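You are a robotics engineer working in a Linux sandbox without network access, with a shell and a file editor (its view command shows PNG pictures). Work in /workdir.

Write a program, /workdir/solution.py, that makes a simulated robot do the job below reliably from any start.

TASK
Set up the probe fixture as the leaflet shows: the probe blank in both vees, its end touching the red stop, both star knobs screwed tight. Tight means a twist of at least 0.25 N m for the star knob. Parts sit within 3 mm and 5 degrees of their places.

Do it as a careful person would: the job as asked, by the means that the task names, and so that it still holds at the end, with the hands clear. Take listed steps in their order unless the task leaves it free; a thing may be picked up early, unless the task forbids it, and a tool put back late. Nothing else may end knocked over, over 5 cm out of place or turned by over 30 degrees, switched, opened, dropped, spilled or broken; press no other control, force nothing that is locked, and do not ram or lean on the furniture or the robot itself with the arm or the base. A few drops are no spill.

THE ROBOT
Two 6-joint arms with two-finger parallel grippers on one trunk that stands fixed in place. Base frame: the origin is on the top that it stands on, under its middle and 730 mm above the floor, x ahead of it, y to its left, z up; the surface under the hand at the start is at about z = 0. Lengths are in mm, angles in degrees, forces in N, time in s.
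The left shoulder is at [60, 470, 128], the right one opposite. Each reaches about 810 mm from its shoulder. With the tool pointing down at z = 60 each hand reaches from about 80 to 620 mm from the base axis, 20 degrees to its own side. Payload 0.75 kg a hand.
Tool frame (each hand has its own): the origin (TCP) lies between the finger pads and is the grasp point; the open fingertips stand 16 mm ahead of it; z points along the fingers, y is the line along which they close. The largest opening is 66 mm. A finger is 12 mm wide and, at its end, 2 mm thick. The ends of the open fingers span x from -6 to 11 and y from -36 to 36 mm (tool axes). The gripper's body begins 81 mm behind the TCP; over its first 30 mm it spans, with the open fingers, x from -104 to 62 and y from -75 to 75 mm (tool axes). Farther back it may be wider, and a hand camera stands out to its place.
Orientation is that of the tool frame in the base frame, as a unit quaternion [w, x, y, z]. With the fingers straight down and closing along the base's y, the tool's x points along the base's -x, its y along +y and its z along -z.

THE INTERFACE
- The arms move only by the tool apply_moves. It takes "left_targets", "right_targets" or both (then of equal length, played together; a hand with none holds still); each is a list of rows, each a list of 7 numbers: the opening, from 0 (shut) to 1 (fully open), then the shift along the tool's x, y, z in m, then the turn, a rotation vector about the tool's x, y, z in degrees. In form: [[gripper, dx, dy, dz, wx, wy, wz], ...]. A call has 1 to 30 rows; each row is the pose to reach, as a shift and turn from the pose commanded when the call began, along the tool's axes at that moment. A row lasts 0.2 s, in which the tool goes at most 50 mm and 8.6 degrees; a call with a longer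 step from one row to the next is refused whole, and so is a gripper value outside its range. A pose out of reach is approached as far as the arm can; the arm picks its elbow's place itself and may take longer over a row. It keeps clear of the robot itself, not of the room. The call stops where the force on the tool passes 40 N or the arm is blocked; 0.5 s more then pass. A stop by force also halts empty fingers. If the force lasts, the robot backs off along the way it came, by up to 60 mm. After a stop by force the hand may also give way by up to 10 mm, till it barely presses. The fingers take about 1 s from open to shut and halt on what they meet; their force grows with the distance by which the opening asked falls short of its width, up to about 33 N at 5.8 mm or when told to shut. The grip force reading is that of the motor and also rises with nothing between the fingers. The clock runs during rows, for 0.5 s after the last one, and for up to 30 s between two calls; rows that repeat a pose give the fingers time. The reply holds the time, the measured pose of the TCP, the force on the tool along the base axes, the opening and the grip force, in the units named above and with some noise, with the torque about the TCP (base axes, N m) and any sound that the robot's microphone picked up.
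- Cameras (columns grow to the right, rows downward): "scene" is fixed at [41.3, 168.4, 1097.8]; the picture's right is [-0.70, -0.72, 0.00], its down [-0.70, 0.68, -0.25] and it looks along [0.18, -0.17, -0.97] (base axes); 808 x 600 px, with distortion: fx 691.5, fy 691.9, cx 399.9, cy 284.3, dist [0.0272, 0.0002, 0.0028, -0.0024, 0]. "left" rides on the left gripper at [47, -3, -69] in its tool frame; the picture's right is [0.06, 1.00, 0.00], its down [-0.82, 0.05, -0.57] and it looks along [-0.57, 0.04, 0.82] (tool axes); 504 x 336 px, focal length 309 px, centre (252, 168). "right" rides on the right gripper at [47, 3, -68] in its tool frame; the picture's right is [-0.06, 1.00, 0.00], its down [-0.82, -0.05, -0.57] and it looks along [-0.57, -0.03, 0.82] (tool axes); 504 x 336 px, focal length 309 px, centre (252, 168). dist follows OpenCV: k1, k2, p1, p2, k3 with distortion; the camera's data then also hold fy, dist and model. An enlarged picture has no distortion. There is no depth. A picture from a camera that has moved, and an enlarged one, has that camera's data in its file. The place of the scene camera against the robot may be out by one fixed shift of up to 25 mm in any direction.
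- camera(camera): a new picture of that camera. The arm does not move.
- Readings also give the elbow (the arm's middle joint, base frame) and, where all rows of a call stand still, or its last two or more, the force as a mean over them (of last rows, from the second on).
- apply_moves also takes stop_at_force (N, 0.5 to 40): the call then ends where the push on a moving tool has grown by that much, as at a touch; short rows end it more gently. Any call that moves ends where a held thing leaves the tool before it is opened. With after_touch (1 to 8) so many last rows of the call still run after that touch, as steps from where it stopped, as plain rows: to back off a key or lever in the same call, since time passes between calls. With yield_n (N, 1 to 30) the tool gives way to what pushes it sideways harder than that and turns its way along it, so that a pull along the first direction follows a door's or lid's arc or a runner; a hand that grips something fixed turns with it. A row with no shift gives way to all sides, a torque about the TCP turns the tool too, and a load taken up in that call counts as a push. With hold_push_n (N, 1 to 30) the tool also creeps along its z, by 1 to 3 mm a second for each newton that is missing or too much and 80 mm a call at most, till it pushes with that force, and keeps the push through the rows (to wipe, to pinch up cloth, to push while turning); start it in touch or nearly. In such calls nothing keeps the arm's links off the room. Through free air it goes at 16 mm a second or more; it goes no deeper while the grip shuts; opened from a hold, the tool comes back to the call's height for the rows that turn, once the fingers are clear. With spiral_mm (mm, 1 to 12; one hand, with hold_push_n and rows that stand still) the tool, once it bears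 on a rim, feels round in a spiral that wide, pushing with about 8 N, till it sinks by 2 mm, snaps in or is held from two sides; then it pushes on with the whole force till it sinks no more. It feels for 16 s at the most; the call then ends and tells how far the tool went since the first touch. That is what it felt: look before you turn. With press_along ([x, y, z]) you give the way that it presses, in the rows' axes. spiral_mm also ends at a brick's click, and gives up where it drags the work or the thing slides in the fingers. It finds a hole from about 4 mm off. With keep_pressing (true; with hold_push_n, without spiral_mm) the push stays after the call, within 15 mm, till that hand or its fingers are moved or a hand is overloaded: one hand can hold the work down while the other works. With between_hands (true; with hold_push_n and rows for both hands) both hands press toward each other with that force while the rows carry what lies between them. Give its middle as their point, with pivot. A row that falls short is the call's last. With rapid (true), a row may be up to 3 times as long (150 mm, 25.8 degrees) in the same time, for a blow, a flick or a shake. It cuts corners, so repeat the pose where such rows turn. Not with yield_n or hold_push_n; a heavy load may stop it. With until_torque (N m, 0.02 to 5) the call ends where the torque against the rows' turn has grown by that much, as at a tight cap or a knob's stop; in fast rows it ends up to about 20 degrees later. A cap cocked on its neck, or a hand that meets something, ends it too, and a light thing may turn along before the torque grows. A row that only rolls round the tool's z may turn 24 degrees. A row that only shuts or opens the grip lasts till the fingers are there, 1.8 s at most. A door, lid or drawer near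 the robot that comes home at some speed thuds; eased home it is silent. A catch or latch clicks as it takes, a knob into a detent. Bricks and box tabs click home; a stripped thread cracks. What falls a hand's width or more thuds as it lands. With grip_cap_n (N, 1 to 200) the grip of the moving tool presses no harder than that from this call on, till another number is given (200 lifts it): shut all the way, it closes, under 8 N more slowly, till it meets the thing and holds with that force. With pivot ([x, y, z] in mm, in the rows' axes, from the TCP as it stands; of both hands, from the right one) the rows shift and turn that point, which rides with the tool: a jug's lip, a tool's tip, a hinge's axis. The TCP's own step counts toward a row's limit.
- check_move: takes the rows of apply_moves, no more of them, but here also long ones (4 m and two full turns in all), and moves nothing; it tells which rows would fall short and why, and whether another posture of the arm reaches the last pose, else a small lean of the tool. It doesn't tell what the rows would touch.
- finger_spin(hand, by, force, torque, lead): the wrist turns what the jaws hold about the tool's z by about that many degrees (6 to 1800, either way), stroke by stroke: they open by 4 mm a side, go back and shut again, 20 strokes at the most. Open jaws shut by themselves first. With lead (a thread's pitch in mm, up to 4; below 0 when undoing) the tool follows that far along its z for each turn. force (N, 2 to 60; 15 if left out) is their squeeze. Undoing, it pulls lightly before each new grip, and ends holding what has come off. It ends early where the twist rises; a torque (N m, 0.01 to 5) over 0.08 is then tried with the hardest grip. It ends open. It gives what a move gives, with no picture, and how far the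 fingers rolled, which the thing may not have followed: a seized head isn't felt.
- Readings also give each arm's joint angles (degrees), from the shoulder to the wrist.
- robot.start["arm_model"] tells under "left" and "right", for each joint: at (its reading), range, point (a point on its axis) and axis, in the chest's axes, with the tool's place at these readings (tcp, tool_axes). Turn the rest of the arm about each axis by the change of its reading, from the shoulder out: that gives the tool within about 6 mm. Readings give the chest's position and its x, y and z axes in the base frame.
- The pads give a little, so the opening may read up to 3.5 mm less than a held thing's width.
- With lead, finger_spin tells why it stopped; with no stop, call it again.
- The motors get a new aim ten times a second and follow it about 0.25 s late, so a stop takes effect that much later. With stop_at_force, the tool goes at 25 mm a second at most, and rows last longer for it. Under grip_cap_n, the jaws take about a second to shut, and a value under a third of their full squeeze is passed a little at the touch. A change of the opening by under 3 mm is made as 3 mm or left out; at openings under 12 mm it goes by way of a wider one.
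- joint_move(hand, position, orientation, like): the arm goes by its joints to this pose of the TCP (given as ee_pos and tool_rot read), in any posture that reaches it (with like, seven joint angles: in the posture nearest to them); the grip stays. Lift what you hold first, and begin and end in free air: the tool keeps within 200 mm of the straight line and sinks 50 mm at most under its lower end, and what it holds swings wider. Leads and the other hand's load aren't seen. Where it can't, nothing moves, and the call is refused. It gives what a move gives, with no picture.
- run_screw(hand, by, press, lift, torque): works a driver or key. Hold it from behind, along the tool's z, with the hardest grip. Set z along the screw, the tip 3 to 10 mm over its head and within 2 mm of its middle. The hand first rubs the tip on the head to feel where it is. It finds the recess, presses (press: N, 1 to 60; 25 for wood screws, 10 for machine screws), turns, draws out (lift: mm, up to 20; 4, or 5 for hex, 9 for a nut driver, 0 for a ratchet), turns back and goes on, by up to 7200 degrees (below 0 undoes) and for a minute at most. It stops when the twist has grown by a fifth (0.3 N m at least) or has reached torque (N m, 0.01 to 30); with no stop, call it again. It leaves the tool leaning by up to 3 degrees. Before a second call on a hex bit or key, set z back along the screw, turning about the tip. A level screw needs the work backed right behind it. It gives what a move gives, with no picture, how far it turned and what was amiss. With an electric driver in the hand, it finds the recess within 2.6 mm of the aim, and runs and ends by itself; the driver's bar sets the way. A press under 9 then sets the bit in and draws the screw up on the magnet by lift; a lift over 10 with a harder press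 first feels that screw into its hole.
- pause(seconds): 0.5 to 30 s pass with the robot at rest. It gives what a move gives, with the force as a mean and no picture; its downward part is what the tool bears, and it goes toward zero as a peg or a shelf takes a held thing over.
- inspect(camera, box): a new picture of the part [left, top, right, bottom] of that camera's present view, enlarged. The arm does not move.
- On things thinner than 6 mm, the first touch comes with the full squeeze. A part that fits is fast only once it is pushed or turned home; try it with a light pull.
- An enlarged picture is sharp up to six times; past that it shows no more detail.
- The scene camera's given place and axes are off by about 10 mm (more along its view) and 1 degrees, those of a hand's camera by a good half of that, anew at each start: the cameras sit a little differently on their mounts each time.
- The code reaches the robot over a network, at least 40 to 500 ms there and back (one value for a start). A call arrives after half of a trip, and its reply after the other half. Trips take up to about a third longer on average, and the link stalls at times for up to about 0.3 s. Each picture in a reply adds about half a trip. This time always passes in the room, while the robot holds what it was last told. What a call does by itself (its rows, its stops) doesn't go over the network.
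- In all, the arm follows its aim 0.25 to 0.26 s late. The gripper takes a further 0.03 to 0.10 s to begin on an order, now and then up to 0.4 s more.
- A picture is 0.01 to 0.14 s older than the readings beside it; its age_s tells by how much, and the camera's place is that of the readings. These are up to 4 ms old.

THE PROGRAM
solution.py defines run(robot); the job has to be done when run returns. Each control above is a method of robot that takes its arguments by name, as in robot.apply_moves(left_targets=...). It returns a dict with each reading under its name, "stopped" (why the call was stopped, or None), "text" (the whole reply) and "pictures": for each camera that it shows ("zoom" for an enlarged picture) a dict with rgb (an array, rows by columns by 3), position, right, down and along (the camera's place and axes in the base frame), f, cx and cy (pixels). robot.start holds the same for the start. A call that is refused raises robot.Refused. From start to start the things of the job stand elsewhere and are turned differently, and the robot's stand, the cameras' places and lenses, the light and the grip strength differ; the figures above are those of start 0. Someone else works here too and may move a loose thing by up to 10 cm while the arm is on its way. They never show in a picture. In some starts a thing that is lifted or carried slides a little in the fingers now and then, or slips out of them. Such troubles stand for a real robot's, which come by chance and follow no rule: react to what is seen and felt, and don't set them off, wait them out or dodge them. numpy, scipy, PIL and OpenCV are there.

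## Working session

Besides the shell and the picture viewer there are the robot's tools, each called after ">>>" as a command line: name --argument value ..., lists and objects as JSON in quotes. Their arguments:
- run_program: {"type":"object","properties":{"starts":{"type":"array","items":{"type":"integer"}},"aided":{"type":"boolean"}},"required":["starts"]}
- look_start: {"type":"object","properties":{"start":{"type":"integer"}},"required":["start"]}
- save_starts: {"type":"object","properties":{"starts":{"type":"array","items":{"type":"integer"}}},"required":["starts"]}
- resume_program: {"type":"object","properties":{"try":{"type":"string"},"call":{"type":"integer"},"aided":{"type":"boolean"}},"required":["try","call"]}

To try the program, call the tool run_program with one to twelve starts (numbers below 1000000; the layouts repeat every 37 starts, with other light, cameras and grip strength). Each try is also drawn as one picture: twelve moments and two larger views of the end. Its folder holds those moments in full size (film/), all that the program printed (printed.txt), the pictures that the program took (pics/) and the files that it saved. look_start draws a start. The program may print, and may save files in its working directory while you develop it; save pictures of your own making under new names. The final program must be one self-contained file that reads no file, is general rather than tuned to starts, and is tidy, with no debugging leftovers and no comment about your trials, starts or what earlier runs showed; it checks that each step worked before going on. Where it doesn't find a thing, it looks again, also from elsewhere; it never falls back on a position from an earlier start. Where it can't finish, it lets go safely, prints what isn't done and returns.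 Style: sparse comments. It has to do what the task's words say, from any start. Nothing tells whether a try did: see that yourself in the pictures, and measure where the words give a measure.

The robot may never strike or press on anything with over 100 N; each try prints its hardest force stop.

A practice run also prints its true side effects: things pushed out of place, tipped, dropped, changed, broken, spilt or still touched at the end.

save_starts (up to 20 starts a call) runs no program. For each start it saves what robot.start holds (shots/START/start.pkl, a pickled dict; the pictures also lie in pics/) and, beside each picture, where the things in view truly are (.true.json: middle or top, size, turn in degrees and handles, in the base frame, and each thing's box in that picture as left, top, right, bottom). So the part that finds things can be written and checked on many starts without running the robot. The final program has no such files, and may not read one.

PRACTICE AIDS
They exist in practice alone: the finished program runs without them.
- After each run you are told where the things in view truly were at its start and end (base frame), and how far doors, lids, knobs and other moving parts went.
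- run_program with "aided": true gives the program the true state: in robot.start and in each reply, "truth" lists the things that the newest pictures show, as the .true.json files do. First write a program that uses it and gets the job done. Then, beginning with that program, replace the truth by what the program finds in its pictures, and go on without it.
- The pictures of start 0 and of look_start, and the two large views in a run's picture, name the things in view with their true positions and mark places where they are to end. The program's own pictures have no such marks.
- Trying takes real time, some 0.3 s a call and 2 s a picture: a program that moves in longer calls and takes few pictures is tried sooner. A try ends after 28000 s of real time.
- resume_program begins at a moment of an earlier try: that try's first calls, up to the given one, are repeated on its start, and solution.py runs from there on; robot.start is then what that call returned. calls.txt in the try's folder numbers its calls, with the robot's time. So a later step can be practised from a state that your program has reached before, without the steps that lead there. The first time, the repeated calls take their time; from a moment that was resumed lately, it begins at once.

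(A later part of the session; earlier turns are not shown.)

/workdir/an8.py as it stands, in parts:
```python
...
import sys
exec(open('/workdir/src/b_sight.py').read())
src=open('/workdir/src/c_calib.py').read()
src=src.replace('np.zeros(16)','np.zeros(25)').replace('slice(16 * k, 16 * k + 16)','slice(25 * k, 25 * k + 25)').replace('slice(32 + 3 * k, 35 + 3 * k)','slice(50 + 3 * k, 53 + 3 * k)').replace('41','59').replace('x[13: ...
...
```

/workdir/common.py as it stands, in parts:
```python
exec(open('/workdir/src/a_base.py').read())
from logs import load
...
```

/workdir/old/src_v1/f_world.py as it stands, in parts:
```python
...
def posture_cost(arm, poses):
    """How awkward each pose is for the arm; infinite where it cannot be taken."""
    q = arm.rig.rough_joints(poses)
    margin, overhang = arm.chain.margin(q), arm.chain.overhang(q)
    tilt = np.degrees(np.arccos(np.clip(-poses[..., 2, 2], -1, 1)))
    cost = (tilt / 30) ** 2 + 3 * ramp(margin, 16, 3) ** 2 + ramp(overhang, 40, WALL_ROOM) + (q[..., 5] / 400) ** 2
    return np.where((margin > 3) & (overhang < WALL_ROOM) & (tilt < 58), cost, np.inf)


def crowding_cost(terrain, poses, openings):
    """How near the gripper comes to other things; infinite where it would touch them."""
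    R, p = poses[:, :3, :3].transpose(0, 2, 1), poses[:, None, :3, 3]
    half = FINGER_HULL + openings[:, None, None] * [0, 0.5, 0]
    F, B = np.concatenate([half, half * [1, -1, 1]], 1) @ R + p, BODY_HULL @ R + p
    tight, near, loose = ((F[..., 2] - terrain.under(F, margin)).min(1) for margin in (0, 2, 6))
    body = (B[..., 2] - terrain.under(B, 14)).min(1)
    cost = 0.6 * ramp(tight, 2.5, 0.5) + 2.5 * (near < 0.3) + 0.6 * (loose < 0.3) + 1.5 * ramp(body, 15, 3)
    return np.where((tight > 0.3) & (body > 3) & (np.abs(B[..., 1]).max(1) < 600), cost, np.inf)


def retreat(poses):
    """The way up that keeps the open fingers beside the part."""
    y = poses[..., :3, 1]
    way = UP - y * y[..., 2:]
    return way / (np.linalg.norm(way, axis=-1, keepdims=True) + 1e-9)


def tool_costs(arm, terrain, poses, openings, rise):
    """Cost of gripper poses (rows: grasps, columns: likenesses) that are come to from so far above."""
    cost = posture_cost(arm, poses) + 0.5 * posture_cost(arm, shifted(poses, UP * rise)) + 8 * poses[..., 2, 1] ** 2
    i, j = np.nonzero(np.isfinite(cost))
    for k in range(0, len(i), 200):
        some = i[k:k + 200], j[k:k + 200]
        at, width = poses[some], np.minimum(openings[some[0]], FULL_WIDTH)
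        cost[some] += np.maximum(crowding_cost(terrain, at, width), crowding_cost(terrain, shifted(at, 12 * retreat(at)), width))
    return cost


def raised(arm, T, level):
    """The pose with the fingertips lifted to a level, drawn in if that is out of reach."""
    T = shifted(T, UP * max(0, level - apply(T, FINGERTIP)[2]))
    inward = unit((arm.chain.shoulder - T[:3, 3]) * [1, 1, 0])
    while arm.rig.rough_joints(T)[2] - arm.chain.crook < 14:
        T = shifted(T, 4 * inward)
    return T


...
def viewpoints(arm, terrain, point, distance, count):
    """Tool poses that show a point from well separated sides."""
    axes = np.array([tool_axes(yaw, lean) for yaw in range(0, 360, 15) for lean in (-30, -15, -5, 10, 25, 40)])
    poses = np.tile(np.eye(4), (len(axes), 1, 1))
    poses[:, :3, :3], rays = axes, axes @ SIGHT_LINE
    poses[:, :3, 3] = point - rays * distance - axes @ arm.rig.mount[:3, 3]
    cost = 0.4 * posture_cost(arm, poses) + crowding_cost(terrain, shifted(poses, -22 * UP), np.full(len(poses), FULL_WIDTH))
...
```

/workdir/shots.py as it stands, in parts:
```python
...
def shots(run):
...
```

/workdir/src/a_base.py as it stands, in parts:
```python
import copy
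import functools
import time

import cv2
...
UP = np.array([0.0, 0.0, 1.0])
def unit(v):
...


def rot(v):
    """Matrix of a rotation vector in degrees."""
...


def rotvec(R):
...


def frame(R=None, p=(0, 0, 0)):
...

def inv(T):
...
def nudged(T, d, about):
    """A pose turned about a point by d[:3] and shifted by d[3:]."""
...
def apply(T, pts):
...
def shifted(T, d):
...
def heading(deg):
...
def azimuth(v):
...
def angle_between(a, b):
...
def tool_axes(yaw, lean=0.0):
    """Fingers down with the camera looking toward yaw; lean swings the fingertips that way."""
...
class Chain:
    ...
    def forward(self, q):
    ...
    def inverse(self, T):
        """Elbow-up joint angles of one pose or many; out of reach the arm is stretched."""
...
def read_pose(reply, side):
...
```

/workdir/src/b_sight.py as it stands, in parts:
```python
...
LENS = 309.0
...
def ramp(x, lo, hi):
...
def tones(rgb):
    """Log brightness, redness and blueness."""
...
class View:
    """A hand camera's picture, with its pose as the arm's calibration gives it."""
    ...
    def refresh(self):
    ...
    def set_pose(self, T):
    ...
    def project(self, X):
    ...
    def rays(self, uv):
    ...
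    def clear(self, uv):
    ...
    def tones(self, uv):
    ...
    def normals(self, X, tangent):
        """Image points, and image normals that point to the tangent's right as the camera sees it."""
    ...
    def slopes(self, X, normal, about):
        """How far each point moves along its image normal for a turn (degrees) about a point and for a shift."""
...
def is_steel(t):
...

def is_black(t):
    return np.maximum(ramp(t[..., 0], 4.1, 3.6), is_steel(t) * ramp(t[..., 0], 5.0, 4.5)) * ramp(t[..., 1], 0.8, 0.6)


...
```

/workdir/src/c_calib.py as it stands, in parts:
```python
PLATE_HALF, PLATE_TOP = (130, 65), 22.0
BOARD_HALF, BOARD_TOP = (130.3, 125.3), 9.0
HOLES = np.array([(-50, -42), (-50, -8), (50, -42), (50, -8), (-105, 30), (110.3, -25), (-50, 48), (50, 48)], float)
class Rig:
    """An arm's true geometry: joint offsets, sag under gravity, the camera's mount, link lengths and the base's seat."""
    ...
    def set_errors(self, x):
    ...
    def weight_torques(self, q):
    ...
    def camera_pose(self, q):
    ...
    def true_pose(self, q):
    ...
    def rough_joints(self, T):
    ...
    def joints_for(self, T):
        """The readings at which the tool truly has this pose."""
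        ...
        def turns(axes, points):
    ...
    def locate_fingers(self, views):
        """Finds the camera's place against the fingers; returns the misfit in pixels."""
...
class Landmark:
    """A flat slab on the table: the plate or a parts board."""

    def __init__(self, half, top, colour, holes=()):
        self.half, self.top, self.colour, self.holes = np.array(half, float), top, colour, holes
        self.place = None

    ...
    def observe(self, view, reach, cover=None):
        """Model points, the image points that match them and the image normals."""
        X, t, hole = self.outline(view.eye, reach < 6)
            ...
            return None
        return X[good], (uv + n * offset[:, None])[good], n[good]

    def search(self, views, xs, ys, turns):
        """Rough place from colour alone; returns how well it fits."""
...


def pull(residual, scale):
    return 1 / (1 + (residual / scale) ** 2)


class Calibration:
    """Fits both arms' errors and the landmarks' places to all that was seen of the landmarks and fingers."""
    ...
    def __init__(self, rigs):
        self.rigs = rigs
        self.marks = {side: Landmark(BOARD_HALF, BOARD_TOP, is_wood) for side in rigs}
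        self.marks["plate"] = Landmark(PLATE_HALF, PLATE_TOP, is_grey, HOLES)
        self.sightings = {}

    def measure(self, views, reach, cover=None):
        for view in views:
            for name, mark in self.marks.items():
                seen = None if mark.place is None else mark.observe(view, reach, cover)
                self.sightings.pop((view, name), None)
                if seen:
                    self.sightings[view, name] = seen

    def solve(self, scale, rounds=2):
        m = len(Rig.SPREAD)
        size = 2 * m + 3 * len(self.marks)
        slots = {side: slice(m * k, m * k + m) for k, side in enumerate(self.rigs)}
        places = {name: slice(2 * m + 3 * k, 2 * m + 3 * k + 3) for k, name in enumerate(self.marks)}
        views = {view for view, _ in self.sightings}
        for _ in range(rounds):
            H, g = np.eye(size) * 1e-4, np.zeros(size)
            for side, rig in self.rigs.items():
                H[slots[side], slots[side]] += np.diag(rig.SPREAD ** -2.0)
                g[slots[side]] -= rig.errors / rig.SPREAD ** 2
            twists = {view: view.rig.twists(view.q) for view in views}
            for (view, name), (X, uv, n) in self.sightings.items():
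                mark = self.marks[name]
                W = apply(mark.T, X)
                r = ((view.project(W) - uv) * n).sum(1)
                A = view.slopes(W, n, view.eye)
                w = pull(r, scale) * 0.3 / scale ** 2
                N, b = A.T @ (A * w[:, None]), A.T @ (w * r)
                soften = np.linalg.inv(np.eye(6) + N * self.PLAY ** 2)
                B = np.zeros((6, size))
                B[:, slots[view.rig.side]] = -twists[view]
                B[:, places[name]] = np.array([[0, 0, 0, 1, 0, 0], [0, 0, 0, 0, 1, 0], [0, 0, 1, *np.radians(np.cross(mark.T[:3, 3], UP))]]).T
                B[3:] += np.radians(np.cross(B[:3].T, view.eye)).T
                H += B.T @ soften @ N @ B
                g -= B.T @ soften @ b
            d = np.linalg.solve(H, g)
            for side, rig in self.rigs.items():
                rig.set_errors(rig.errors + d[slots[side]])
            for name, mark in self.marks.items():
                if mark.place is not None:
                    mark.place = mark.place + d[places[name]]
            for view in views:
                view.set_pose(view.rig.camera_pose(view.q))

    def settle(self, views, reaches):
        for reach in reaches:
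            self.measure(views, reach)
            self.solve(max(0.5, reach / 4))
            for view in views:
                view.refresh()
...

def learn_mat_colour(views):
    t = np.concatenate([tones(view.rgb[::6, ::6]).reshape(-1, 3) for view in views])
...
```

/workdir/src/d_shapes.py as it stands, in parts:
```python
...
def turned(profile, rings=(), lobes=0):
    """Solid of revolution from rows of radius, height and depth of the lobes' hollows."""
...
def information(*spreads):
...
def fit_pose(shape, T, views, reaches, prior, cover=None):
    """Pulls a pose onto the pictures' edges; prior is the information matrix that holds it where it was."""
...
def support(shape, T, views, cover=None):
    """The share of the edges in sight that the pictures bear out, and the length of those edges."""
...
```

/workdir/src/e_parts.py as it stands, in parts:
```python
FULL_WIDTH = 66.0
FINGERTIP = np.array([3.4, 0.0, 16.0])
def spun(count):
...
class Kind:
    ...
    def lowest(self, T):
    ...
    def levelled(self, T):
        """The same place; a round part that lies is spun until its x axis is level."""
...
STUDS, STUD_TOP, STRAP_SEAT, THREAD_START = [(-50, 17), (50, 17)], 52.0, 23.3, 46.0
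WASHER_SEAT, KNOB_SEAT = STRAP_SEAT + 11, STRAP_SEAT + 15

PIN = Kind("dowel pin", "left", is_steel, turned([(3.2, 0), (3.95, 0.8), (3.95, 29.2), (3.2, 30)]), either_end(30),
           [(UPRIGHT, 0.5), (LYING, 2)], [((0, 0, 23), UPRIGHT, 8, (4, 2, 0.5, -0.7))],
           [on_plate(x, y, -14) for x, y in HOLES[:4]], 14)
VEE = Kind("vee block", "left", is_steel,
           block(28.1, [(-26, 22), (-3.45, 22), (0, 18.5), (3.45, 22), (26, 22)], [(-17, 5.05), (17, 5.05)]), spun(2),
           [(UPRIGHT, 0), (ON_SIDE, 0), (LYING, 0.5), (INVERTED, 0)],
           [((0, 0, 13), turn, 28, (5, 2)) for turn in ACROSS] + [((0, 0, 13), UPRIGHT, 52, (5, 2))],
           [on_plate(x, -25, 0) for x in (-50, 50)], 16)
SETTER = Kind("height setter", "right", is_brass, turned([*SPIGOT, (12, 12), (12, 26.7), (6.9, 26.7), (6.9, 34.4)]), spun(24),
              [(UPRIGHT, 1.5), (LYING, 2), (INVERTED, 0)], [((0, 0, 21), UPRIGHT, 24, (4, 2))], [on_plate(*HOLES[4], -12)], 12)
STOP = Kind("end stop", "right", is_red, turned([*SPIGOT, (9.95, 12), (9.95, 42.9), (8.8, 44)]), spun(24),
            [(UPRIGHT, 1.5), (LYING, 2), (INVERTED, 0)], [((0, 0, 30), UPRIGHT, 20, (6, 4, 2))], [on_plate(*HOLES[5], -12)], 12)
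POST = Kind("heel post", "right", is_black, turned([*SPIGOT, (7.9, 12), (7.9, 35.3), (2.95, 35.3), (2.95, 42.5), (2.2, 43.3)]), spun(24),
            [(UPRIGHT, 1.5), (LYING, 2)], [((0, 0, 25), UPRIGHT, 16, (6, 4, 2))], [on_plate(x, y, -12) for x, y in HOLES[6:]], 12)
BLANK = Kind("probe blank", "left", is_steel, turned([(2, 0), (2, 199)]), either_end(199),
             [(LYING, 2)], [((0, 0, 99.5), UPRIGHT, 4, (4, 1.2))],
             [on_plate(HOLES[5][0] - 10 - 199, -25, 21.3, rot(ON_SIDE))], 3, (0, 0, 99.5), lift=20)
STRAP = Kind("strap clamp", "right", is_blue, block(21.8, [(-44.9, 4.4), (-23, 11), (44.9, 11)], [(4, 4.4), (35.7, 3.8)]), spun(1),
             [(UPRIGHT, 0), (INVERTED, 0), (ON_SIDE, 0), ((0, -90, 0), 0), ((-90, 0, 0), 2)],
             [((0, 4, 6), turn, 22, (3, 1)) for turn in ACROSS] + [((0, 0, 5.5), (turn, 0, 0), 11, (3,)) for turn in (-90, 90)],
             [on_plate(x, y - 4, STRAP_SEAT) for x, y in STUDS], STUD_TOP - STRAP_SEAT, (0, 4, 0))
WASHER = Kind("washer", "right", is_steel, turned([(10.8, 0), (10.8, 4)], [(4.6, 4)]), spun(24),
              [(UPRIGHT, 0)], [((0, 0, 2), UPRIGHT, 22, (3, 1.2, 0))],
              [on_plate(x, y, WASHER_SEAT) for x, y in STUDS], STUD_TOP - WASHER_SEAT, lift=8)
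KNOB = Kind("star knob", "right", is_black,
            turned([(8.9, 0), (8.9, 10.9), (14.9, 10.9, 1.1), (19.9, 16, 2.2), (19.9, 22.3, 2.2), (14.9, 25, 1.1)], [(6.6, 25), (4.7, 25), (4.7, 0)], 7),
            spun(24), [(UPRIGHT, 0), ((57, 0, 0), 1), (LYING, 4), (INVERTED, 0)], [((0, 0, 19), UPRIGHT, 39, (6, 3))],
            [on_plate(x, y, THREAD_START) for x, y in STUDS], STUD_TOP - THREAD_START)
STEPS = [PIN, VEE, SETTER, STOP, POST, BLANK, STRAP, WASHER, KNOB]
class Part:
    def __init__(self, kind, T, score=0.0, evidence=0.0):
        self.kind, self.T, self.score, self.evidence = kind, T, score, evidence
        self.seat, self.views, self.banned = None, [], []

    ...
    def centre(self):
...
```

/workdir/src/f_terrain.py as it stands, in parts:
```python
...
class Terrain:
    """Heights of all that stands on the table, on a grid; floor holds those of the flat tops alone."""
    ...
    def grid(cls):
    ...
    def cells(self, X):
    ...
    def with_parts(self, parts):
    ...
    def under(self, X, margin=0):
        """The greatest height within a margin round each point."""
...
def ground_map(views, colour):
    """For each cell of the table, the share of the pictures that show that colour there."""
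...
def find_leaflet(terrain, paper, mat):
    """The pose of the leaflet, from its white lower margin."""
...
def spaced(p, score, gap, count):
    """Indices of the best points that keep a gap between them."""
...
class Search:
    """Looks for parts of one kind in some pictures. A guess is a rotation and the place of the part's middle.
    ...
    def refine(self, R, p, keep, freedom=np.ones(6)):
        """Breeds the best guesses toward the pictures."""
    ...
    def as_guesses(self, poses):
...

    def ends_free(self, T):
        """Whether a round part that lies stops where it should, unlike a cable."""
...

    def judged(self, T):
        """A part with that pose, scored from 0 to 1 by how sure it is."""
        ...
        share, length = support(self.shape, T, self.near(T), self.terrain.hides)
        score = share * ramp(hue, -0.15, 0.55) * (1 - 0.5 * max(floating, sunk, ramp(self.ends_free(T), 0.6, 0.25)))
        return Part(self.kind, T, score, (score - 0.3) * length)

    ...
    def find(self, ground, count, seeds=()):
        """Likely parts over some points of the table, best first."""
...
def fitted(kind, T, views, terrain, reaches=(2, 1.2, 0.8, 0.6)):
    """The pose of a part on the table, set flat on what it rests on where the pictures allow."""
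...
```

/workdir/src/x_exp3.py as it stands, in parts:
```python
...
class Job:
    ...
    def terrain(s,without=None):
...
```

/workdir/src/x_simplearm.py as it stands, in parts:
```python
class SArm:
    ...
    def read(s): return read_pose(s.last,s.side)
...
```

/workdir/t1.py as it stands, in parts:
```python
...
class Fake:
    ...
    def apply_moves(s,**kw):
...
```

View /workdir/tmp/m.png

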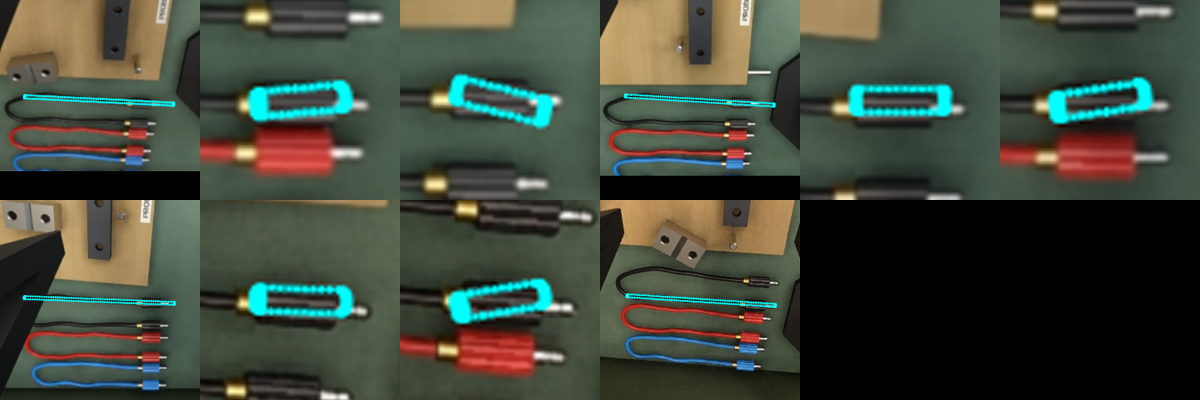

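```bash
cd /workdir && python - <<'E'
s=open('src/f_terrain.py').read()
a=s.index('    def ends_free(self'); b=s.index('    def judged')
s=s[:a]+s[b:]
s=s.replace("max(floating, sunk, ramp(self.ends_free(T), 0.6, 0.25))","max(floating, sunk)")
open('src/f_terrain.py','w').write(s)
s=open('src/b_sight.py').read()
s=s.replace('''def is_black(t)''','''def is_polished(t):
    return is_steel(t) * (0.3 + 0.7 * ramp(t[..., 0], 4.25, 4.8))


def is_black(t)''')
open('src/b_sight.py','w').write(s)
s=open('src/e_parts.py').read()
s=s.replace('"dowel pin", "left", is_steel','"dowel pin", "left", is_polished').replace('"probe blank", "left", is_steel','"probe blank", "left", is_polished')
open('src/e_parts.py','w').write(s)
E
cat > src/g_arm.py <<'E'


class Mishap(Exception):
    """A step went wrong in a way that looking again may mend."""


class Arm:
    """One arm, steered in true poses; its commands lead the joints by their friction."""

    IDLE = np.array([0.035, 0.05, 0.06, 0.2, 0.2, 0.2])

    def __init__(self, robot, side):
        self.robot, self.side = robot, side
        self.rig = Rig(robot.start, side)
        self.chain, self.sign = self.rig.chain, 1 if side == "left" else -1
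        self.grip, self.held = 1.0, None
        self.take(robot.start)
        self.aim, self.bias, self.gain = self.q, np.zeros(6), np.ones(6)

    def take(self, reply):
        self.reply = reply
        self.q = self.chain.inverse(read_pose(reply, self.side))
        self.width = reply[self.side + "_width"]

    @property
    def pose(self):
        return self.rig.true_pose(self.q)

    def lead(self, q, way):
        """The command at which the joints stop at q when they come that way."""
        load = self.rig.weight_torques(q)[0]
        band = np.array([0.13, 0.3 + 0.12 * max(load, 0), 0.44, 0.14, 0.2, 0.16])
        return q - [0, band[1] + 0.08, 0.41, 0, 0.05, 0] - self.bias + way * band

    def rebase(self):
        """After a stop the robot's command is unknown; a move by the joints sets it anew."""
        self.aim, self.gain = self.lead(self.q, 0), np.ones(6)
        T = self.chain.forward(self.aim)
        x, y, z, w = Rotation.from_matrix(T[:3, :3]).as_quat().tolist()
        try:
            self.take(self.robot.joint_move(hand=self.side, position=T[:3, 3].tolist(), orientation=[w, x, y, z],
                                            like=list(self.reply[self.side + "_joint angles"])))
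            self.gain = np.full(6, 0.4)
        except self.robot.Refused:
            pass

    def rows(self, poses):
        back = inv(self.chain.forward(self.aim))
        return {self.side + "_targets": [[self.grip, *(D[:3, 3] / 1000).tolist(), *rotvec(D[:3, :3]).tolist()] for D in back @ poses]}

    def send(self, aims):
        for k in range(0, len(aims), 30):
            some = aims[k:k + 30]
            self.take(self.robot.apply_moves(**self.rows(np.array([self.chain.forward(q) for q in some]))))
            self.aim = some[-1]
            if self.reply["stopped"] or "short by" in self.reply["text"]:
                trouble = self.reply["stopped"] or "out of reach"
                self.rebase()
                raise Mishap(f"the {self.side} arm was stopped: {trouble}")

    def reaches(self, *poses):
        """Asks the robot whether it gets to these poses without meeting itself."""
        line = np.linspace(self.q, self.rig.joints_for(poses[0]), 4)[1:-1]
        rows = self.rows(np.array([self.chain.forward(q) for q in [*line, *map(self.rig.joints_for, poses)]]))
        return "fall short" not in self.robot.check_move(**rows)["text"]

    def steps(self, a, b, pace):
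        """Rows from one joint vector to another, at most pace millimetres each."""
        n = 1
        while True:
            rows = np.linspace(a, b, n + 1)
            poses = [self.chain.forward(q) for q in rows]
            moves = [inv(A) @ B for A, B in zip(poses, poses[1:])]
            over = max(max(np.linalg.norm(D[:3, 3]) / pace, np.linalg.norm(rotvec(D[:3, :3])) / 8.3) for D in moves)
            if over <= 1:
                return list(rows[1:])
            n = max(n + 1, int(n * over))

    def follow(self, path, pace=45.0, rest=1, free=True):
        """Moves through joint vectors; the first row takes up the slack, and moves in free air teach the bias."""
        ways = [np.sign(b - a) * (np.abs(b - a) > self.IDLE) for a, b in zip([self.q, *path], path)]
        rows = self.steps(self.aim, self.lead(self.q, ways[0]), 45)
        for q, way in zip(path, ways):
            rows += self.steps(rows[-1], self.lead(q, way), pace)
        self.send(rows + rows[-1:] * rest)
        if free and rest:
            moved = ways[-1] != 0
            self.bias += moved * self.gain * np.clip(self.q - path[-1], -3 * self.gain, 3 * self.gain)
            self.gain = np.where(moved, np.maximum(0.6 * self.gain, 0.3), self.gain)

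    def straight(self, T, start=None):
        start = self.pose if start is None else start
        d, turn = T[:3, 3] - start[:3, 3], rotvec(T[:3, :3] @ start[:3, :3].T)
        n = int(np.linalg.norm(d) / 25) + 1
        return [self.rig.joints_for(frame(rot(turn * k / n) @ start[:3, :3], start[:3, 3] + d * k / n)) for k in range(1, n + 1)]

    def slide(self, T, pace=20.0, free=True):
        self.follow(self.straight(T), pace, 1, free)

    def place(self, T, point=FINGERTIP, pace=6.0, free=True):
        """A short move that puts a point of the tool where T has it; wrist joints that are near enough stay."""
        q = self.rig.joints_for(T)
        q[3:] = np.where(np.abs(q - self.q) < self.IDLE, self.q, q)[3:]
        origins, axes, _ = self.chain.links(q)
        J = np.radians(np.cross(axes[:3], apply(T, point) - origins[:3])).T
        q[:3] += np.linalg.solve(J.T @ J + 0.01 * np.eye(3), J.T @ (apply(T, point) - apply(self.rig.true_pose(q), point)))
        self.follow([q], pace, 1, free)
        return apply(self.pose, point) - apply(T, point)

    def open_to(self, width):
        self.grip = float(np.clip(width / FULL_WIDTH, 0, 1))
        self.send([self.aim] * 2)

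    def look(self, point=None, span=60.0):
        """A picture, enlarged about a point to that many millimetres of height if one is given."""
        if point is None:
            return View(self.rig, self.robot.camera(camera=self.side)["pictures"][self.side], self.width)
        c = apply(inv(self.rig.camera_pose(self.q)), point)
        half = np.clip(span / 2 * LENS / max(c[2], 1), 28, 168) * np.array([1.5, 1])
        middle = np.clip(c[:2] / max(c[2], 1) * LENS + [252, 168], half, [504, 336] - half)
        box = np.round([*(middle - half), *(middle + half)]).astype(int).tolist()
        return View(self.rig, self.robot.inspect(camera=self.side, box=box)["pictures"]["zoom"], self.width)
E
cat > src/h_motion.py <<'E'


FINGER_HULL = np.array([(x0 + (x1 - x0) * u, y, z)
                        for x0, x1, y0, y1, z in ((-1.6, 8.4, 0, 1.6, 16), (-3, 9.2, 0.4, 3.4, 12), (-5.2, 10.4, 1, 6, 6), (-8, 12, 1.8, 9.6, -2),
                                                  (-11.7, 14, 2.8, 14, -12), (-16, 16.4, 4, 19.5, -24), (-22, 20, 5, 27, -40), (-32, 32, 6, 42, -60))
                        for u in np.linspace(0, 1, 5) for y in (y0, (y0 + y1) / 2, y1)])
BODY_HULL = np.array([(x, y, -81) for x in np.linspace(-104, 62, 9) for y in np.linspace(-75, 75, 8)]
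                     + [(x, y, -125) for x in (-104, -20, 66) for y in (-75, 0, 75)]
                     + [(x, y, z) for x, z in ((34, -72), (60, -60)) for y in (-22, 0, 22)]
                     + [(x, y, -220) for x in (-55, 55) for y in (-55, 55)])
SELF_PROBES = np.array([(0, 38, -42), (0, -38, -42), (0, 0, -120)], float)
SIGHT_LINE = unit([-0.36, 0, 0.93])
WALL_ROOM, LEEWAY = 68.0, (14, 11, 8, 6)


def elbow_room(arm, poses):
    """Roughly how far the gripper is from where the robot stops to spare its own base and mast."""
    X = SELF_PROBES @ np.swapaxes(poses[..., :3, :3], -1, -2) + poses[..., None, :3, 3]
    d = X - arm.chain.shoulder * [1, 1, 0] - np.minimum(X[..., 2:], [[25], [25], [150]]) * UP
    return np.minimum((np.linalg.norm(d, axis=-1) - [148, 148, 160]).min(-1), np.linalg.norm(X[..., :2], axis=-1).min(-1) - 125)


def posture_cost(arm, poses):
    """How awkward each pose is for the arm; infinite where it cannot be taken."""
    q = arm.rig.rough_joints(poses)
    margin, overhang, room = arm.chain.margin(q), arm.chain.overhang(q), elbow_room(arm, poses)
    tilt = np.degrees(np.arccos(np.clip(-poses[..., 2, 2], -1, 1)))
    cost = (tilt / 35) ** 2 + 2 * ramp(margin, 16, 3) ** 2 + ramp(overhang, 40, WALL_ROOM) + (q[..., 5] / 400) ** 2 + 3 * ramp(room, 28, -10)
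    return np.where((margin > 3) & (overhang < WALL_ROOM) & (tilt < 58) & (room > -10), cost, np.inf)


def crowding_cost(terrain, poses, openings):
    """How near the gripper comes to other things; infinite where it would touch them."""
    R, p = poses[:, :3, :3].transpose(0, 2, 1), poses[:, None, :3, 3]
    half = FINGER_HULL + np.minimum(openings, FULL_WIDTH)[:, None, None] * [0, 0.5, 0]
    F, B = np.concatenate([half, half * [1, -1, 1]], 1) @ R + p, BODY_HULL @ R + p
    tight, near, loose = ((F[..., 2] - terrain.under(F, margin)).min(1) for margin in (0, 2, 6))
    body = (B[..., 2] - terrain.under(B, 12)).min(1)
    cost = 0.6 * ramp(tight, 2.5, 0.5) + 2.5 * (near < 0.1) + 0.8 * (loose < 0.1) + 1.5 * ramp(body, 12, 1)
    return np.where((tight > 0.1) & (body > 1) & (np.abs(B[..., 1]).max(1) < 600), cost, np.inf)


def retreat(poses):
    """The way up that keeps the open fingers beside the part."""
    y = poses[..., :3, 1]
    way = UP - y * y[..., 2:]
    return way / (np.linalg.norm(way, axis=-1, keepdims=True) + 1e-9)


def approach_cost(terrain, poses, openings):
    return np.maximum(crowding_cost(terrain, poses, openings), crowding_cost(terrain, shifted(poses, 12 * retreat(poses)), openings))


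def opening_for(terrain, tool, width):
    """As wide as the room beside the part allows."""
    openings = width + np.array(LEEWAY, float)
    cost = approach_cost(terrain, np.array([tool] * len(LEEWAY)), openings) + 0.3 * np.arange(len(LEEWAY))
    return openings[cost.argmin() if np.isfinite(cost).any() else -1]


def tool_costs(arm, terrain, poses, widths, rise, tried=48):
    """Cost of gripper poses (rows: grasps, columns: likenesses) that are come to from so far above."""
    cost = np.full(poses.shape[:2], np.inf)
    upright = (poses[..., 2, 2] < -0.53) & (np.abs(poses[..., 2, 1]) < 0.62)
    at = poses[upright]
    cost[upright] = posture_cost(arm, at) + 0.3 * posture_cost(arm, shifted(at, UP * rise)) + 12 * at[:, 2, 1] ** 2
    np.put_along_axis(cost, cost.argsort(1)[:, tried:], np.inf, 1)
    i, j = np.nonzero(np.isfinite(cost))
    for k in range(0, len(i), 200):
        some = i[k:k + 200], j[k:k + 200]
        cost[some] += approach_cost(terrain, poses[some], widths[some[0]] + LEEWAY[-1])
    return cost


class Station:
    """A pose of a part, with each arm's best cost and tool pose there for every grasp."""

    def __init__(self, arms, terrain, kind, T, toll=0.0, tried=48, banned=()):
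        self.T, self.toll = T, toll
        poses = (kind.levelled(T) @ kind.likenesses)[None] @ kind.grasps[:, None]
        costs = np.array([tool_costs(arm, terrain, poses, kind.widths, 45, tried) for arm in arms])
        for arm, tool in banned:
            costs[arms.index(arm)] += 6 * (np.einsum("...ij,ij", poses[..., :3, :3], tool[:3, :3]) > 2.9)
        self.costs = costs.min(2) + kind.flaws / 2
        self.tools = poses[np.arange(len(poses)), costs.argmin(2)]


def free_spots(terrain, mat, kind):
    """Places on the bare mat where a part may be set down, and what their crampedness costs."""
    room = cv2.distanceTransform(np.uint8((terrain.height == 0) & (cv2.blur(mat, (3, 3)) > 0.3)), cv2.DIST_L2, 5) * terrain.CELL
    X = terrain.grid()[::5, ::5].reshape(-1, 3)
    X = X[(X[:, 0] > 110) & (X[:, 0] < 520) & (np.abs(X[:, 1]) < 400) & (room[terrain.cells(X)] > kind.shape.radius + 10)]
    toll = 2 * ramp(room[terrain.cells(X)], kind.shape.radius + 45, kind.shape.radius + 10)
    return [(X[k], toll[k]) for k in spaced(X, -toll - np.abs(X[:, 1]) / 400 - np.abs(X[:, 0] - 280) / 800, 70, 9)]


def plan_transfer(arms, terrain, mat, part, seat):
    """The first move of the cheapest way to the seat, by way of the mat if need be: arm, grasp, tool pose and goal."""
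    kind = part.kind
    stations = [Station(arms, terrain, kind, part.T, banned=part.banned), Station(arms, terrain, kind, seat, banned=part.banned)]
    if (stations[0].costs + stations[1].costs).min() > 8:
        for spot, toll in free_spots(terrain, mat, kind):
            for R, risk in zip(kind.rests, kind.risks):
                for yaw in range(0, 1 if kind.round and abs(R[2, 2]) > 0.99 else 180 if kind in (PIN, BLANK) else 360, 45):
                    T = frame(rot([0, 0, yaw]) @ R)
                    T = shifted(T, spot - apply(T, kind.shape.centre) * [1, 1, 0] - kind.lowest(T) * UP)
                    stations.append(Station(arms, terrain, kind, T, 3 + toll + risk, 2))
    costs = np.array([station.costs.ravel() for station in stations])
    links = np.array([(row + costs).min(1) for row in costs]) + [station.toll for station in stations]
    left = np.where(np.arange(len(stations)) == 1, 0, np.inf)
    for _ in range(3):
        left[2:] = (links + left).min(1)[2:]
    total = links[0] + left
    goal = stations[total.argmin()]
    if not np.isfinite(total.min()):
        raise Mishap(f"no way was found to bring the {kind.name} to its place")
    a, grasp = np.unravel_index((stations[0].costs + goal.costs).argmin(), goal.costs.shape)
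    return arms[a], grasp, stations[0].tools[a, grasp], goal, total.min()


def raised(arm, T, level):
    """The pose with the fingertips lifted to a level, drawn in if that is out of reach."""
    T = shifted(T, UP * max(0, level - apply(T, FINGERTIP)[2]))
    inward = unit((arm.chain.shoulder - T[:3, 3]) * [1, 1, 0])
    while arm.rig.rough_joints(T)[2] - arm.chain.crook < 14:
        T = shifted(T, 4 * inward)
    return T


def route(arm, terrain, T):
    """Joint vectors that lead the gripper, and what it holds, over everything to T."""
    half = FINGER_HULL[::7] + [0, max(arm.width, arm.grip * FULL_WIDTH) / 2, 0]
    hull = np.vstack([half, half * [1, -1, 1], BODY_HULL] + ([] if arm.held is None else [apply(arm.held.T, arm.held.kind.shape.skin[::17])]))
    start, best = arm.pose, (-np.inf,)
    for level, detour in ((0, 0), (70, 0), (100, 0), (125, 0), (150, 0), (190, 0), (125, 1), (190, 1)):
        a, b = raised(arm, start, level), raised(arm, T, level)
        stops = [arm.rig.joints_for(a), arm.rig.joints_for(b)]
        if detour:
            stops.insert(1, np.r_[(stops[0][0] + stops[1][0]) / 2, -8, 98, 0, 90, (stops[0][5] + stops[1][5]) / 2])
        line = np.concatenate([np.linspace(p, q, 16) for p, q in zip(stops, stops[1:])])
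        poses = np.array([arm.rig.true_pose(q) for q in line])
        X, room = hull @ poses[:, :3, :3].transpose(0, 2, 1) + poses[:, None, :3, 3], elbow_room(arm, poses)
        slack = min((X[..., 2] - terrain.under(X, 14)).min() - 16, WALL_ROOM + 3 - arm.chain.overhang(line).max(),
                    room.min() - min(room[0], room[-1], 25) + 2, 0)
        if slack > best[0]:
            best = slack, a, b, stops
        if slack == 0:
            break
    _, a, b, stops = best
    up = arm.straight(a) if np.linalg.norm(a - start) > 3 else []
    down = arm.straight(T, b) if np.linalg.norm(b - T) > 0.1 else []
    return up + stops[1:] + down


def viewpoints(arm, terrain, point, distance, count, taken=()):
    """Tool poses that show a point from well separated sides."""
    axes = np.array([tool_axes(yaw, lean) for yaw in range(0, 360, 15) for lean in (-30, -15, -5, 10, 25, 40)])
    poses = np.tile(np.eye(4), (len(axes), 1, 1))
    poses[:, :3, :3], rays = axes, axes @ SIGHT_LINE
    poses[:, :3, 3] = point - rays * distance - axes @ arm.rig.mount[:3, 3]
    cost = 0.4 * posture_cost(arm, poses) + crowding_cost(terrain, shifted(poses, -22 * UP), np.full(len(poses), FULL_WIDTH))
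    P = point - rays * np.arange(25, 90, 4)[:, None, None]
    cost += 3 * (P[..., 2] < terrain.under(P, 6)).any(0) + ((rays[:, 2] + 0.86) / 0.14) ** 2 * 0.3 + np.where(elbow_room(arm, poses) > 22, 0, np.inf)
    q, last, chosen, used = arm.rig.rough_joints(poses), arm.q, [], [unit(point - view.eye) for view in taken]
    for _ in range(count):
        total = cost + np.abs(q - last).max(1) / 200 + sum(5 * ramp(np.degrees(np.arccos(np.clip(rays @ ray, -1, 1))), 42, 0) for ray in used)
        k = total.argmin()
        if np.isfinite(total[k]):
            chosen.append(poses[k])
            used.append(rays[k])
            last = q[k]
    return chosen
E
cat > an38.py <<'E'
from det1 import *
for f in ('g_arm','h_motion'): exec(open(f'/workdir/src/{f}.py').read())
s,S,tr=shots('007_start0')
class R: start=s
arm=Arm(R,'left'); pic=S[0]['p']; v=View(arm.rig,pic,66); v.hidden=cv2.dilate(np.pad(v.hidden[1:-1,1:-1],1,constant_values=1),np.ones((31,31),np.uint8))
G=np.array([(x,y,z) for x in range(70,600,20) for y in range(-80,540,20) for z in (10,35)],float)
G=G[(np.hypot(G[:,0]-60,G[:,1]-470)>105)&(np.hypot(G[:,0],G[:,1])>90)]
A=(G[:,1]>60)&~((G[:,0]>540)&(G[:,1]<150)); w=np.where(A,1,.5)*np.where((G[:,0]>560)|(G[:,1]>505),.4,1)
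cand=[];vis=[];dirs=[]
hull=np.vstack([BODY_HULL,FINGER_HULL+[0,33,0],FINGER_HULL*[1,-1,1]-[0,33,0]])
for x in range(140,540,40):
 for y in range(-20,500,40):
  for yaw in range(-180,180,30):
   for lean in (-25,-10,10):
    T=frame(tool_axes(yaw,lean),[x,y,175]); X=apply(T,hull)
    if posture_cost(arm,T)>1 or elbow_room(arm,T)<35 or X[:,1].max()>545 or ((X[:,0]>430+X[:,2]/2.15)&(X[:,1]<385)&(X[:,2]<320)).any(): continue
    v.set_pose(T@arm.rig.given_mount); d=np.linalg.norm(G-v.eye,axis=1); cand.append((x,y,yaw,lean)); vis.append(v.clear(v.project(G))*ramp(d,400,260)*ramp((v.eye[2]-G[:,2])/d,.45,.7)); dirs.append(((G-v.eye)/d[:,None])[:,:2])
vis=np.array(vis,'f4'); dirs=np.array(dirs,'f4'); print(len(cand))
def val(n,m): # count, sum of dirs
    return (w*(1-np.exp(-n/np.where(A,1.8,1.2)))).sum(-1)
def total(ch):
    n=vis[ch].sum(0); m=(vis[ch][...,None]*dirs[ch]).sum(0); q=(vis[ch]*(dirs[ch]**2).sum(-1)).sum(0)
    N=n+vis; M=m+vis[...,None]*dirs; Q=q+vis*(dirs**2).sum(-1); spread=Q-(M**2).sum(-1)/(N+1e-6)
    return val(N,M)+.5*(w*A*(1-np.exp(-spread/.2))).sum(-1)
ch=[]
for k in range(14): ch.append(int(total(ch).argmax()))
for it in range(2):
    for k in range(14): ch[k]=int(total(ch[:k]+ch[k+1:]).argmax())
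n=vis[ch].sum(0); print(np.percentile(n[A],[1,5,25,50]),np.percentile(n[~A],[5,25,50]))
Q=np.array([arm.chain.inverse(frame(tool_axes(*cand[k][2:]),[*cand[k][:2],175])) for k in ch]); o=list(np.argsort(Q[:,5]))
def L(o): return sum(abs(Q[a]-Q[b]).max()+.5*abs(Q[a]-Q[b])[:3].max() for a,b in zip(o,o[1:]))
for it in range(3000):
    i,j=sorted(np.random.randint(0,15,2)); p=o[:i]+o[i:j][::-1]+o[j:]
    if L(p)<L(o): o=p
print([cand[ch[k]] for k in o],L(o)); print(Q[o].round())
E
OMP_NUM_THREADS=1 timeout 550 python an38.py
```

```text
2272
[0.   0.46 1.82 2.53] [0.   0.65 1.  ]
[(260, 260, 90, -10), (140, 140, 90, -10), (220, -20, 90, -10), (420, -20, 90, -25), (460, 180, 90, -10), (460, 300, 90, -10), (380, 140, 0, -10), (140, 220, -30, -10), (180, 420, 0, -10), (460, 300, -90, -10), (460, 460, -90, -10), (340, 460, -90, -10), (260, 460, -120, -10), (300, 140, -180, -10)] 736.8206214074039
[[ -41.  -16.  118.   -8.   72. -129.]
 [ -75.   -9.  111.   -3.   68. -164.]
 [ -71.   25.   65.   -3.   80. -160.]
 [ -48.   42.   39.  -17.   80. -138.]
 [ -33.   24.   68.   -8.   83. -122.]
 [ -19.   13.   84.  -10.   80. -107.]
 [ -43.   26.   64.   -7.   97.  -43.]
 [ -68.  -12.  114.   -6.   86.  -37.]
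 [ -18.  -38.  133.   -3.   94.  -18.]
 [ -27.   18.   76.    9.   90.   63.]
 [  -6.    9.   89.   10.   83.   82.]
 [  -9.  -13.  115.   10.   80.   79.]
 [ -12.  -32.  130.   10.   79.  106.]
 [ -58.    6.   93.    9.   76.  120.]]
```

```bash
cd /workdir && sed -i 's/175\]/195]/g; s/range(14)/range(16)/g; s/randint(0,15,2)/randint(0,17,2)/; s/ramp(d,400,260)/ramp(d,420,300)/' an38.py && echo "print([1-View(arm.rig,pic,w).hidden.mean() for w in (0,30,66)])" >> an38.py && OMP_NUM_THREADS=1 timeout 550 python an38.py
```

```text
2249
[0.42 1.32 2.58 3.33] [0.   1.   1.12]
[(500, 140, -180, -10), (500, 140, -180, -25), (260, 100, 150, -10), (260, 460, -120, -10), (420, 460, -90, -10), (460, 460, -60, -10), (140, 260, -90, -25), (180, 420, 0, -10), (140, 140, 0, -10), (340, 140, 30, -10), (300, 20, 0, -10), (420, 260, 60, -10), (460, 300, 90, -10), (260, -20, 90, -25), (180, 140, 90, -10), (380, 380, 150, -10)] 884.5163610714961
[[ -39.   37.   41.    6.   94.  142.]
 [ -43.   26.   63.   18.   73.  135.]
 [ -64.    6.   89.    6.   76.  145.]
 [ -12.  -33.  127.   10.   83.  107.]
 [  -7.    1.   96.   10.   85.   82.]
 [  -6.   12.   82.    8.   92.   54.]
 [ -75.   -9.  110.    7.  103.   15.]
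 [ -18.  -38.  130.   -3.   98.  -18.]
 [ -71.   -1.   99.   -9.   86.  -70.]
 [ -45.   16.   75.  -10.   91.  -75.]
 [ -59.   39.   38.   -9.  108.  -61.]
 [ -26.   12.   82.  -10.   87.  -85.]
 [ -19.   12.   81.  -10.   84. -108.]
 [ -64.   19.   74.  -12.   65. -151.]
 [ -68.   -7.  105.   -4.   73. -157.]
 [ -14.  -11.  109.   -3.   72. -163.]]
[np.float64(0.5046532501889645), np.float64(0.5756448412698413), np.float64(0.7125496031746033)]
```

```bash
cd /workdir && python - <<'E'
s=open('src/c_calib.py').read()
s=s.replace('''        """Model points, the image points that match them and the image normals."""''','''        """Model points, the image points that match them, the image normals, and the share of points that found a match."""''')
s=s.replace("        return X[good], (uv + n * offset[:, None])[good], n[good]\n","        return X[good], (uv + n * offset[:, None])[good], n[good], good.mean()\n")
s=s.replace('''    def measure(self, views, reach, cover=None):
        for view in views:
            for name, mark in self.marks.items():
                seen = None if mark.place is None else mark.observe(view, reach, cover)
                self.sightings.pop((view, name), None)
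                if seen:
                    self.sightings[view, name] = seen
''','''    def measure(self, views, reach, marks, cover=None):
        for view in views:
            for mark in marks:
                seen = mark.observe(view, reach, cover)
                self.sightings.pop((view, mark), None)
                if seen:
                    self.sightings[view, mark] = seen[:3]
''')
s=s.replace('''        self.rigs = rigs
        self.marks = {side: Landmark(BOARD_HALF, BOARD_TOP, is_wood) for side in rigs}
        self.marks["plate"] = Landmark(PLATE_HALF, PLATE_TOP, is_grey, HOLES)
        self.sightings = {}
''','''        self.rigs, self.sightings = rigs, {}
''')
a=s.index('    def solve(self, scale'); b=s.index('def learn_mat_colour')
s=s[:a]+'''    def solve(self, scale, rounds=2):
        views, marks = (list(dict.fromkeys(key[k] for key in self.sightings)) for k in (0, 1))
        m = len(Rig.SPREAD)
        size = 2 * m + 3 * len(marks)
        slots = {rig: slice(m * k, m * k + m) for k, rig in enumerate(self.rigs)}
        slots.update({mark: slice(2 * m + 3 * k, 2 * m + 3 * k + 3) for k, mark in enumerate(marks)})
        for _ in range(rounds):
            H, g = np.eye(size) * 1e-4, np.zeros(size)
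            for rig in self.rigs:
                H[slots[rig], slots[rig]] += np.diag(rig.SPREAD ** -2.0)
                g[slots[rig]] -= rig.errors / rig.SPREAD ** 2
            twists = {view: view.rig.twists(view.q) for view in views}
            for (view, mark), (X, uv, n) in self.sightings.items():
                W = apply(mark.T, X)
                r = ((view.project(W) - uv) * n).sum(1)
                A = view.slopes(W, n, view.eye)
                w = pull(r, scale) * 0.3 / scale ** 2
                N, b = A.T @ (A * w[:, None]), A.T @ (w * r)
                soften = np.linalg.inv(np.eye(6) + N * self.PLAY ** 2)
                B = np.zeros((6, size))
                B[:, slots[view.rig]] = -twists[view]
                B[:, slots[mark]] = np.array([[0, 0, 0, 1, 0, 0], [0, 0, 0, 0, 1, 0], [0, 0, 1, *np.radians(np.cross(mark.T[:3, 3], UP))]]).T
                B[3:] += np.radians(np.cross(B[:3].T, view.eye)).T
                H += B.T @ soften @ N @ B
                g -= B.T @ soften @ b
            d = np.linalg.solve(H, g)
            for rig in self.rigs:
                rig.set_errors(rig.errors + d[slots[rig]])
            for mark in marks:
                mark.place = mark.place + d[slots[mark]]
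            for view in views:
                view.set_pose(view.rig.camera_pose(view.q))

    def settle(self, views, reaches, marks, cover=None):
        for reach in reaches:
            self.measure(views, reach, marks, cover)
            self.solve(max(0.5, reach / 4))
            for view in views:
                view.refresh()

    def forget(self, views):
        self.sightings = {key: seen for key, seen in self.sightings.items() if key[0] not in views}


'''+s[b:]
s=s.replace('''    def search(self, views, xs''','''    def agreement(self, views, cover=None):
        """The share of the edges in sight that lie within a pixel and a half of the model's."""
        met, total = 0.0, 5.0
        for view in views:
            seen = self.observe(view, 3, cover)
            if seen:
                X, uv, n, share = seen
                met += (np.abs(((view.project(apply(self.T, X)) - uv) * n).sum(1)) < 1.5).sum()
                total += len(X) / share
        return met / total

    def search(self, views, xs''')
s=s.replace('''    def __init__(self, half, top, colour, holes=()):
        self.half, self.top, self.colour, self.holes = np.array(half, float), top, colour, holes
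''','''    def __init__(self, name, half, top, colour, holes=()):
        self.name, self.half, self.top, self.colour, self.holes = name, np.array(half, float), top, colour, holes
''')
s=s.replace('''def pull(residual''','''def plate_mark():
    return Landmark("plate", PLATE_HALF, PLATE_TOP, is_grey, HOLES)


def pull(residual''')
open('src/c_calib.py','w').write(s)

s=open('src/h_motion.py').read()
a=s.index('class Station'); b=s.index('def raised')
s=s[:a]+'''class Station:
    """A pose of a part, with each arm's best cost and tool pose there for every grasp."""

    def __init__(self, arms, terrain, part, T, holds, toll=0.0):
        self.T, self.toll = T, toll
        grasps, widths, flaws = holds
        poses = (part.kind.levelled(T) @ part.kind.likenesses)[None] @ grasps[:, None]
        costs = np.array([tool_costs(arm, terrain, poses, widths, 45, 2 if toll else 48) for arm in arms])
        for arm, tool in part.banned:
            alike = (np.einsum("...ij,ij", poses[..., :3, :3], tool[:3, :3]) > 2.9) & (np.linalg.norm(poses[..., :3, 3] - tool[:3, 3], axis=-1) < 15)
            costs += 6 * alike * np.array([other is arm for other in arms])[:, None, None]
        self.costs = costs.min(2) + flaws / 2
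        self.tools = poses[np.arange(len(poses)), costs.argmin(2)]


def relay_stations(arms, terrain, mat, part, holds):
    """Ways to set a part down on the bare mat."""
    kind, stations = part.kind, []
    room = cv2.distanceTransform(np.uint8((terrain.height == 0) & (cv2.blur(mat, (3, 3)) > 0.3)), cv2.DIST_L2, 5) * terrain.CELL
    X = terrain.grid()[::5, ::5].reshape(-1, 3)
    X = X[(X[:, 0] > 110) & (X[:, 0] < 520) & (np.abs(X[:, 1]) < 400) & (room[terrain.cells(X)] > min(kind.shape.radius, 30) + 8)]
    tolls = 3 + 2 * ramp(room[terrain.cells(X)], kind.shape.radius + 40, kind.shape.radius)
    for k in spaced(X, -tolls - np.abs(X[:, 1]) / 400 - np.abs(X[:, 0] - 280) / 800, 60, 10):
        for R, risk in zip(kind.rests, kind.risks):
            for yaw in range(0, 1 if kind.round and abs(R[2, 2]) > 0.99 else 180 if kind in (PIN, BLANK) else 360, 45):
                T = frame(rot([0, 0, yaw]) @ R)
                T = shifted(T, X[k] - apply(T, kind.shape.centre) * [1, 1, 0] - kind.lowest(T) * UP)
                if room[terrain.cells(apply(T, kind.shape.corners))].min() > 8:
                    stations.append(Station(arms, terrain, part, T, holds, tolls[k] + risk))
    return stations


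def plan_transfer(arms, terrain, mat, part, seat):
    """The first move of the cheapest way to the seat, by way of the mat if need be: arm, grasp, tool pose and goal."""
    holds = part.kind.grasps, part.kind.widths, part.kind.flaws
    stations = [Station(arms, terrain, part, T, holds) for T in (part.T, seat)]
    if (stations[0].costs + stations[1].costs).min() > 8:
        stations += relay_stations(arms, terrain, mat, part, holds)
    costs = np.array([station.costs.ravel() for station in stations])
    links = np.array([(row + costs).min(1) for row in costs]) + [station.toll for station in stations]
    left = np.where(np.arange(len(stations)) == 1, 0, np.inf)
    for _ in range(3):
        left[2:] = (links + left).min(1)[2:]
    total = links[0] + left
    if not np.isfinite(total.min()):
        raise Mishap(f"no way was found to bring the {part.kind.name} to its place")
    goal = stations[total.argmin()]
    a, grasp = np.unravel_index((stations[0].costs + goal.costs).argmin(), goal.costs.shape)
    log('plan', part.kind.name, arms[a].side, 'cost %.1f' % total.min(), 'tilts %.0f %.0f' % tuple(angle_between(s.tools[a, grasp][:3, 2], -UP) for s in (stations[0], goal)), 'relay' * (goal is not stations[1]), goal.T[:3, 3])  #D
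    return arms[a], grasp, stations[0].tools[a, grasp], goal.T


'''+s[b:]
open('src/h_motion.py','w').write(s)
E
cat > src/i_scene.py <<'E'


SURVEY = [(480, 140, 180, -10), (480, 160, -170, -25), (260, 100, 150, -10), (260, 460, -120, -10), (420, 460, -90, -10), (460, 450, -60, -10),
          (140, 260, -90, -25), (180, 420, 0, -10), (140, 140, 0, -10), (340, 140, 30, -10), (300, 20, 0, -10), (420, 260, 60, -10),
          (460, 300, 90, -10), (260, -20, 90, -25), (180, 140, 90, -10), (380, 380, 150, -10)]
EASIEST_FIRST = [VEE, BLANK, PIN, STOP, SETTER, STRAP, KNOB, POST, WASHER]
LIKELY, SURE = 0.3, 0.42


class Unfinished(Exception):
    """The job cannot be brought to its end."""


class Scene:
    """What the arms have seen of the table, and the ways to see more."""

    def __init__(self, robot):
        self.arms = [Arm(robot, side) for side in ("left", "right")]
        self.calibration = Calibration([arm.rig for arm in self.arms])
        self.boards, self.plate, self.parts, self.busy = [], None, [], None
        self.random = np.random.default_rng(0)
        self.leaflets = [frame(rot([0, 0, -90]), [455, y, 0]) for y in (-110, 150)]
        self.rebuild()

    def rebuild(self):
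        marks = self.boards + [self.plate] * bool(self.plate)
        things = [(shape, mark.T @ T) for mark in marks for shape, T in FURNISHINGS[mark.name]] + [(LEAFLET, T) for T in self.leaflets]
        things += [(shape, frame(p=arm.chain.shoulder * [1, 1, 0])) for arm in self.arms for shape in (ARM_FOOT, ARM_COLUMN)]
        self.bare = Terrain(marks, things + [(POLE, frame())])

    def terrain(self, without=None):
        carried = [arm.held.part for arm in self.arms if arm.held]
        return self.bare.with_parts(part for part in self.parts if part is not without and part not in carried and part.score >= SURE)

    def travel(self, arm, T, rest=2):
        """Moves over the things; the other arm makes room first."""
        if self.busy not in (None, arm):
            self.park(self.busy)
        self.busy = arm
        arm.follow(route(arm, self.terrain(), T), rest=rest)

    def park(self, arm):
        self.busy = None
        arm.follow(route(arm, self.terrain(), frame(tool_axes(0), [320, 430 * arm.sign, 220])), rest=0)

    def sweep(self, arm, scatter=0):
        """Pictures of an arm's half of the table."""
        views, arm.grip = [], 1.0
        for x, y, yaw, lean in SURVEY:
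            dx, dy, turn = self.random.uniform(-scatter, scatter, 3)
            T = frame(tool_axes(yaw * arm.sign + turn, lean), [min(x + dx, 480), min(y + dy, 460) * arm.sign, 195])
            if np.isfinite(posture_cost(arm, T)):
                with contextlib.suppress(Mishap):
                    self.travel(arm, T)
                    views.append(arm.look())
        return views

    def circle(self, arm, point, distance, count, span=None, taken=()):
        """Pictures of a point from several sides."""
        views = []
        if not arm.held:
            arm.grip = 1.0
        for T in viewpoints(arm, self.terrain(), point, distance, count, taken):
            self.travel(arm, T)
            views.append(arm.look(point, span) if span else arm.look())
        if not views:
            raise Mishap("no place was found to look from")
        return views

    def nearest_arm(self, point):
        reach = [abs(np.linalg.norm((point - arm.chain.shoulder)[:2]) - 300) - 150 * (arm is self.busy) for arm in self.arms]
        return self.arms[int(np.argmin(reach))]

    def find_board(self, arm):
        for scatter in (0, 25, 25):
            views = self.sweep(arm, scatter)
            learn_mat_colour(views)
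            board = Landmark(arm.side, BOARD_HALF, BOARD_TOP, is_wood)
            board.search(views, (200, 500), sorted((150 * arm.sign, 450 * arm.sign)), range(-24, 25, 3))
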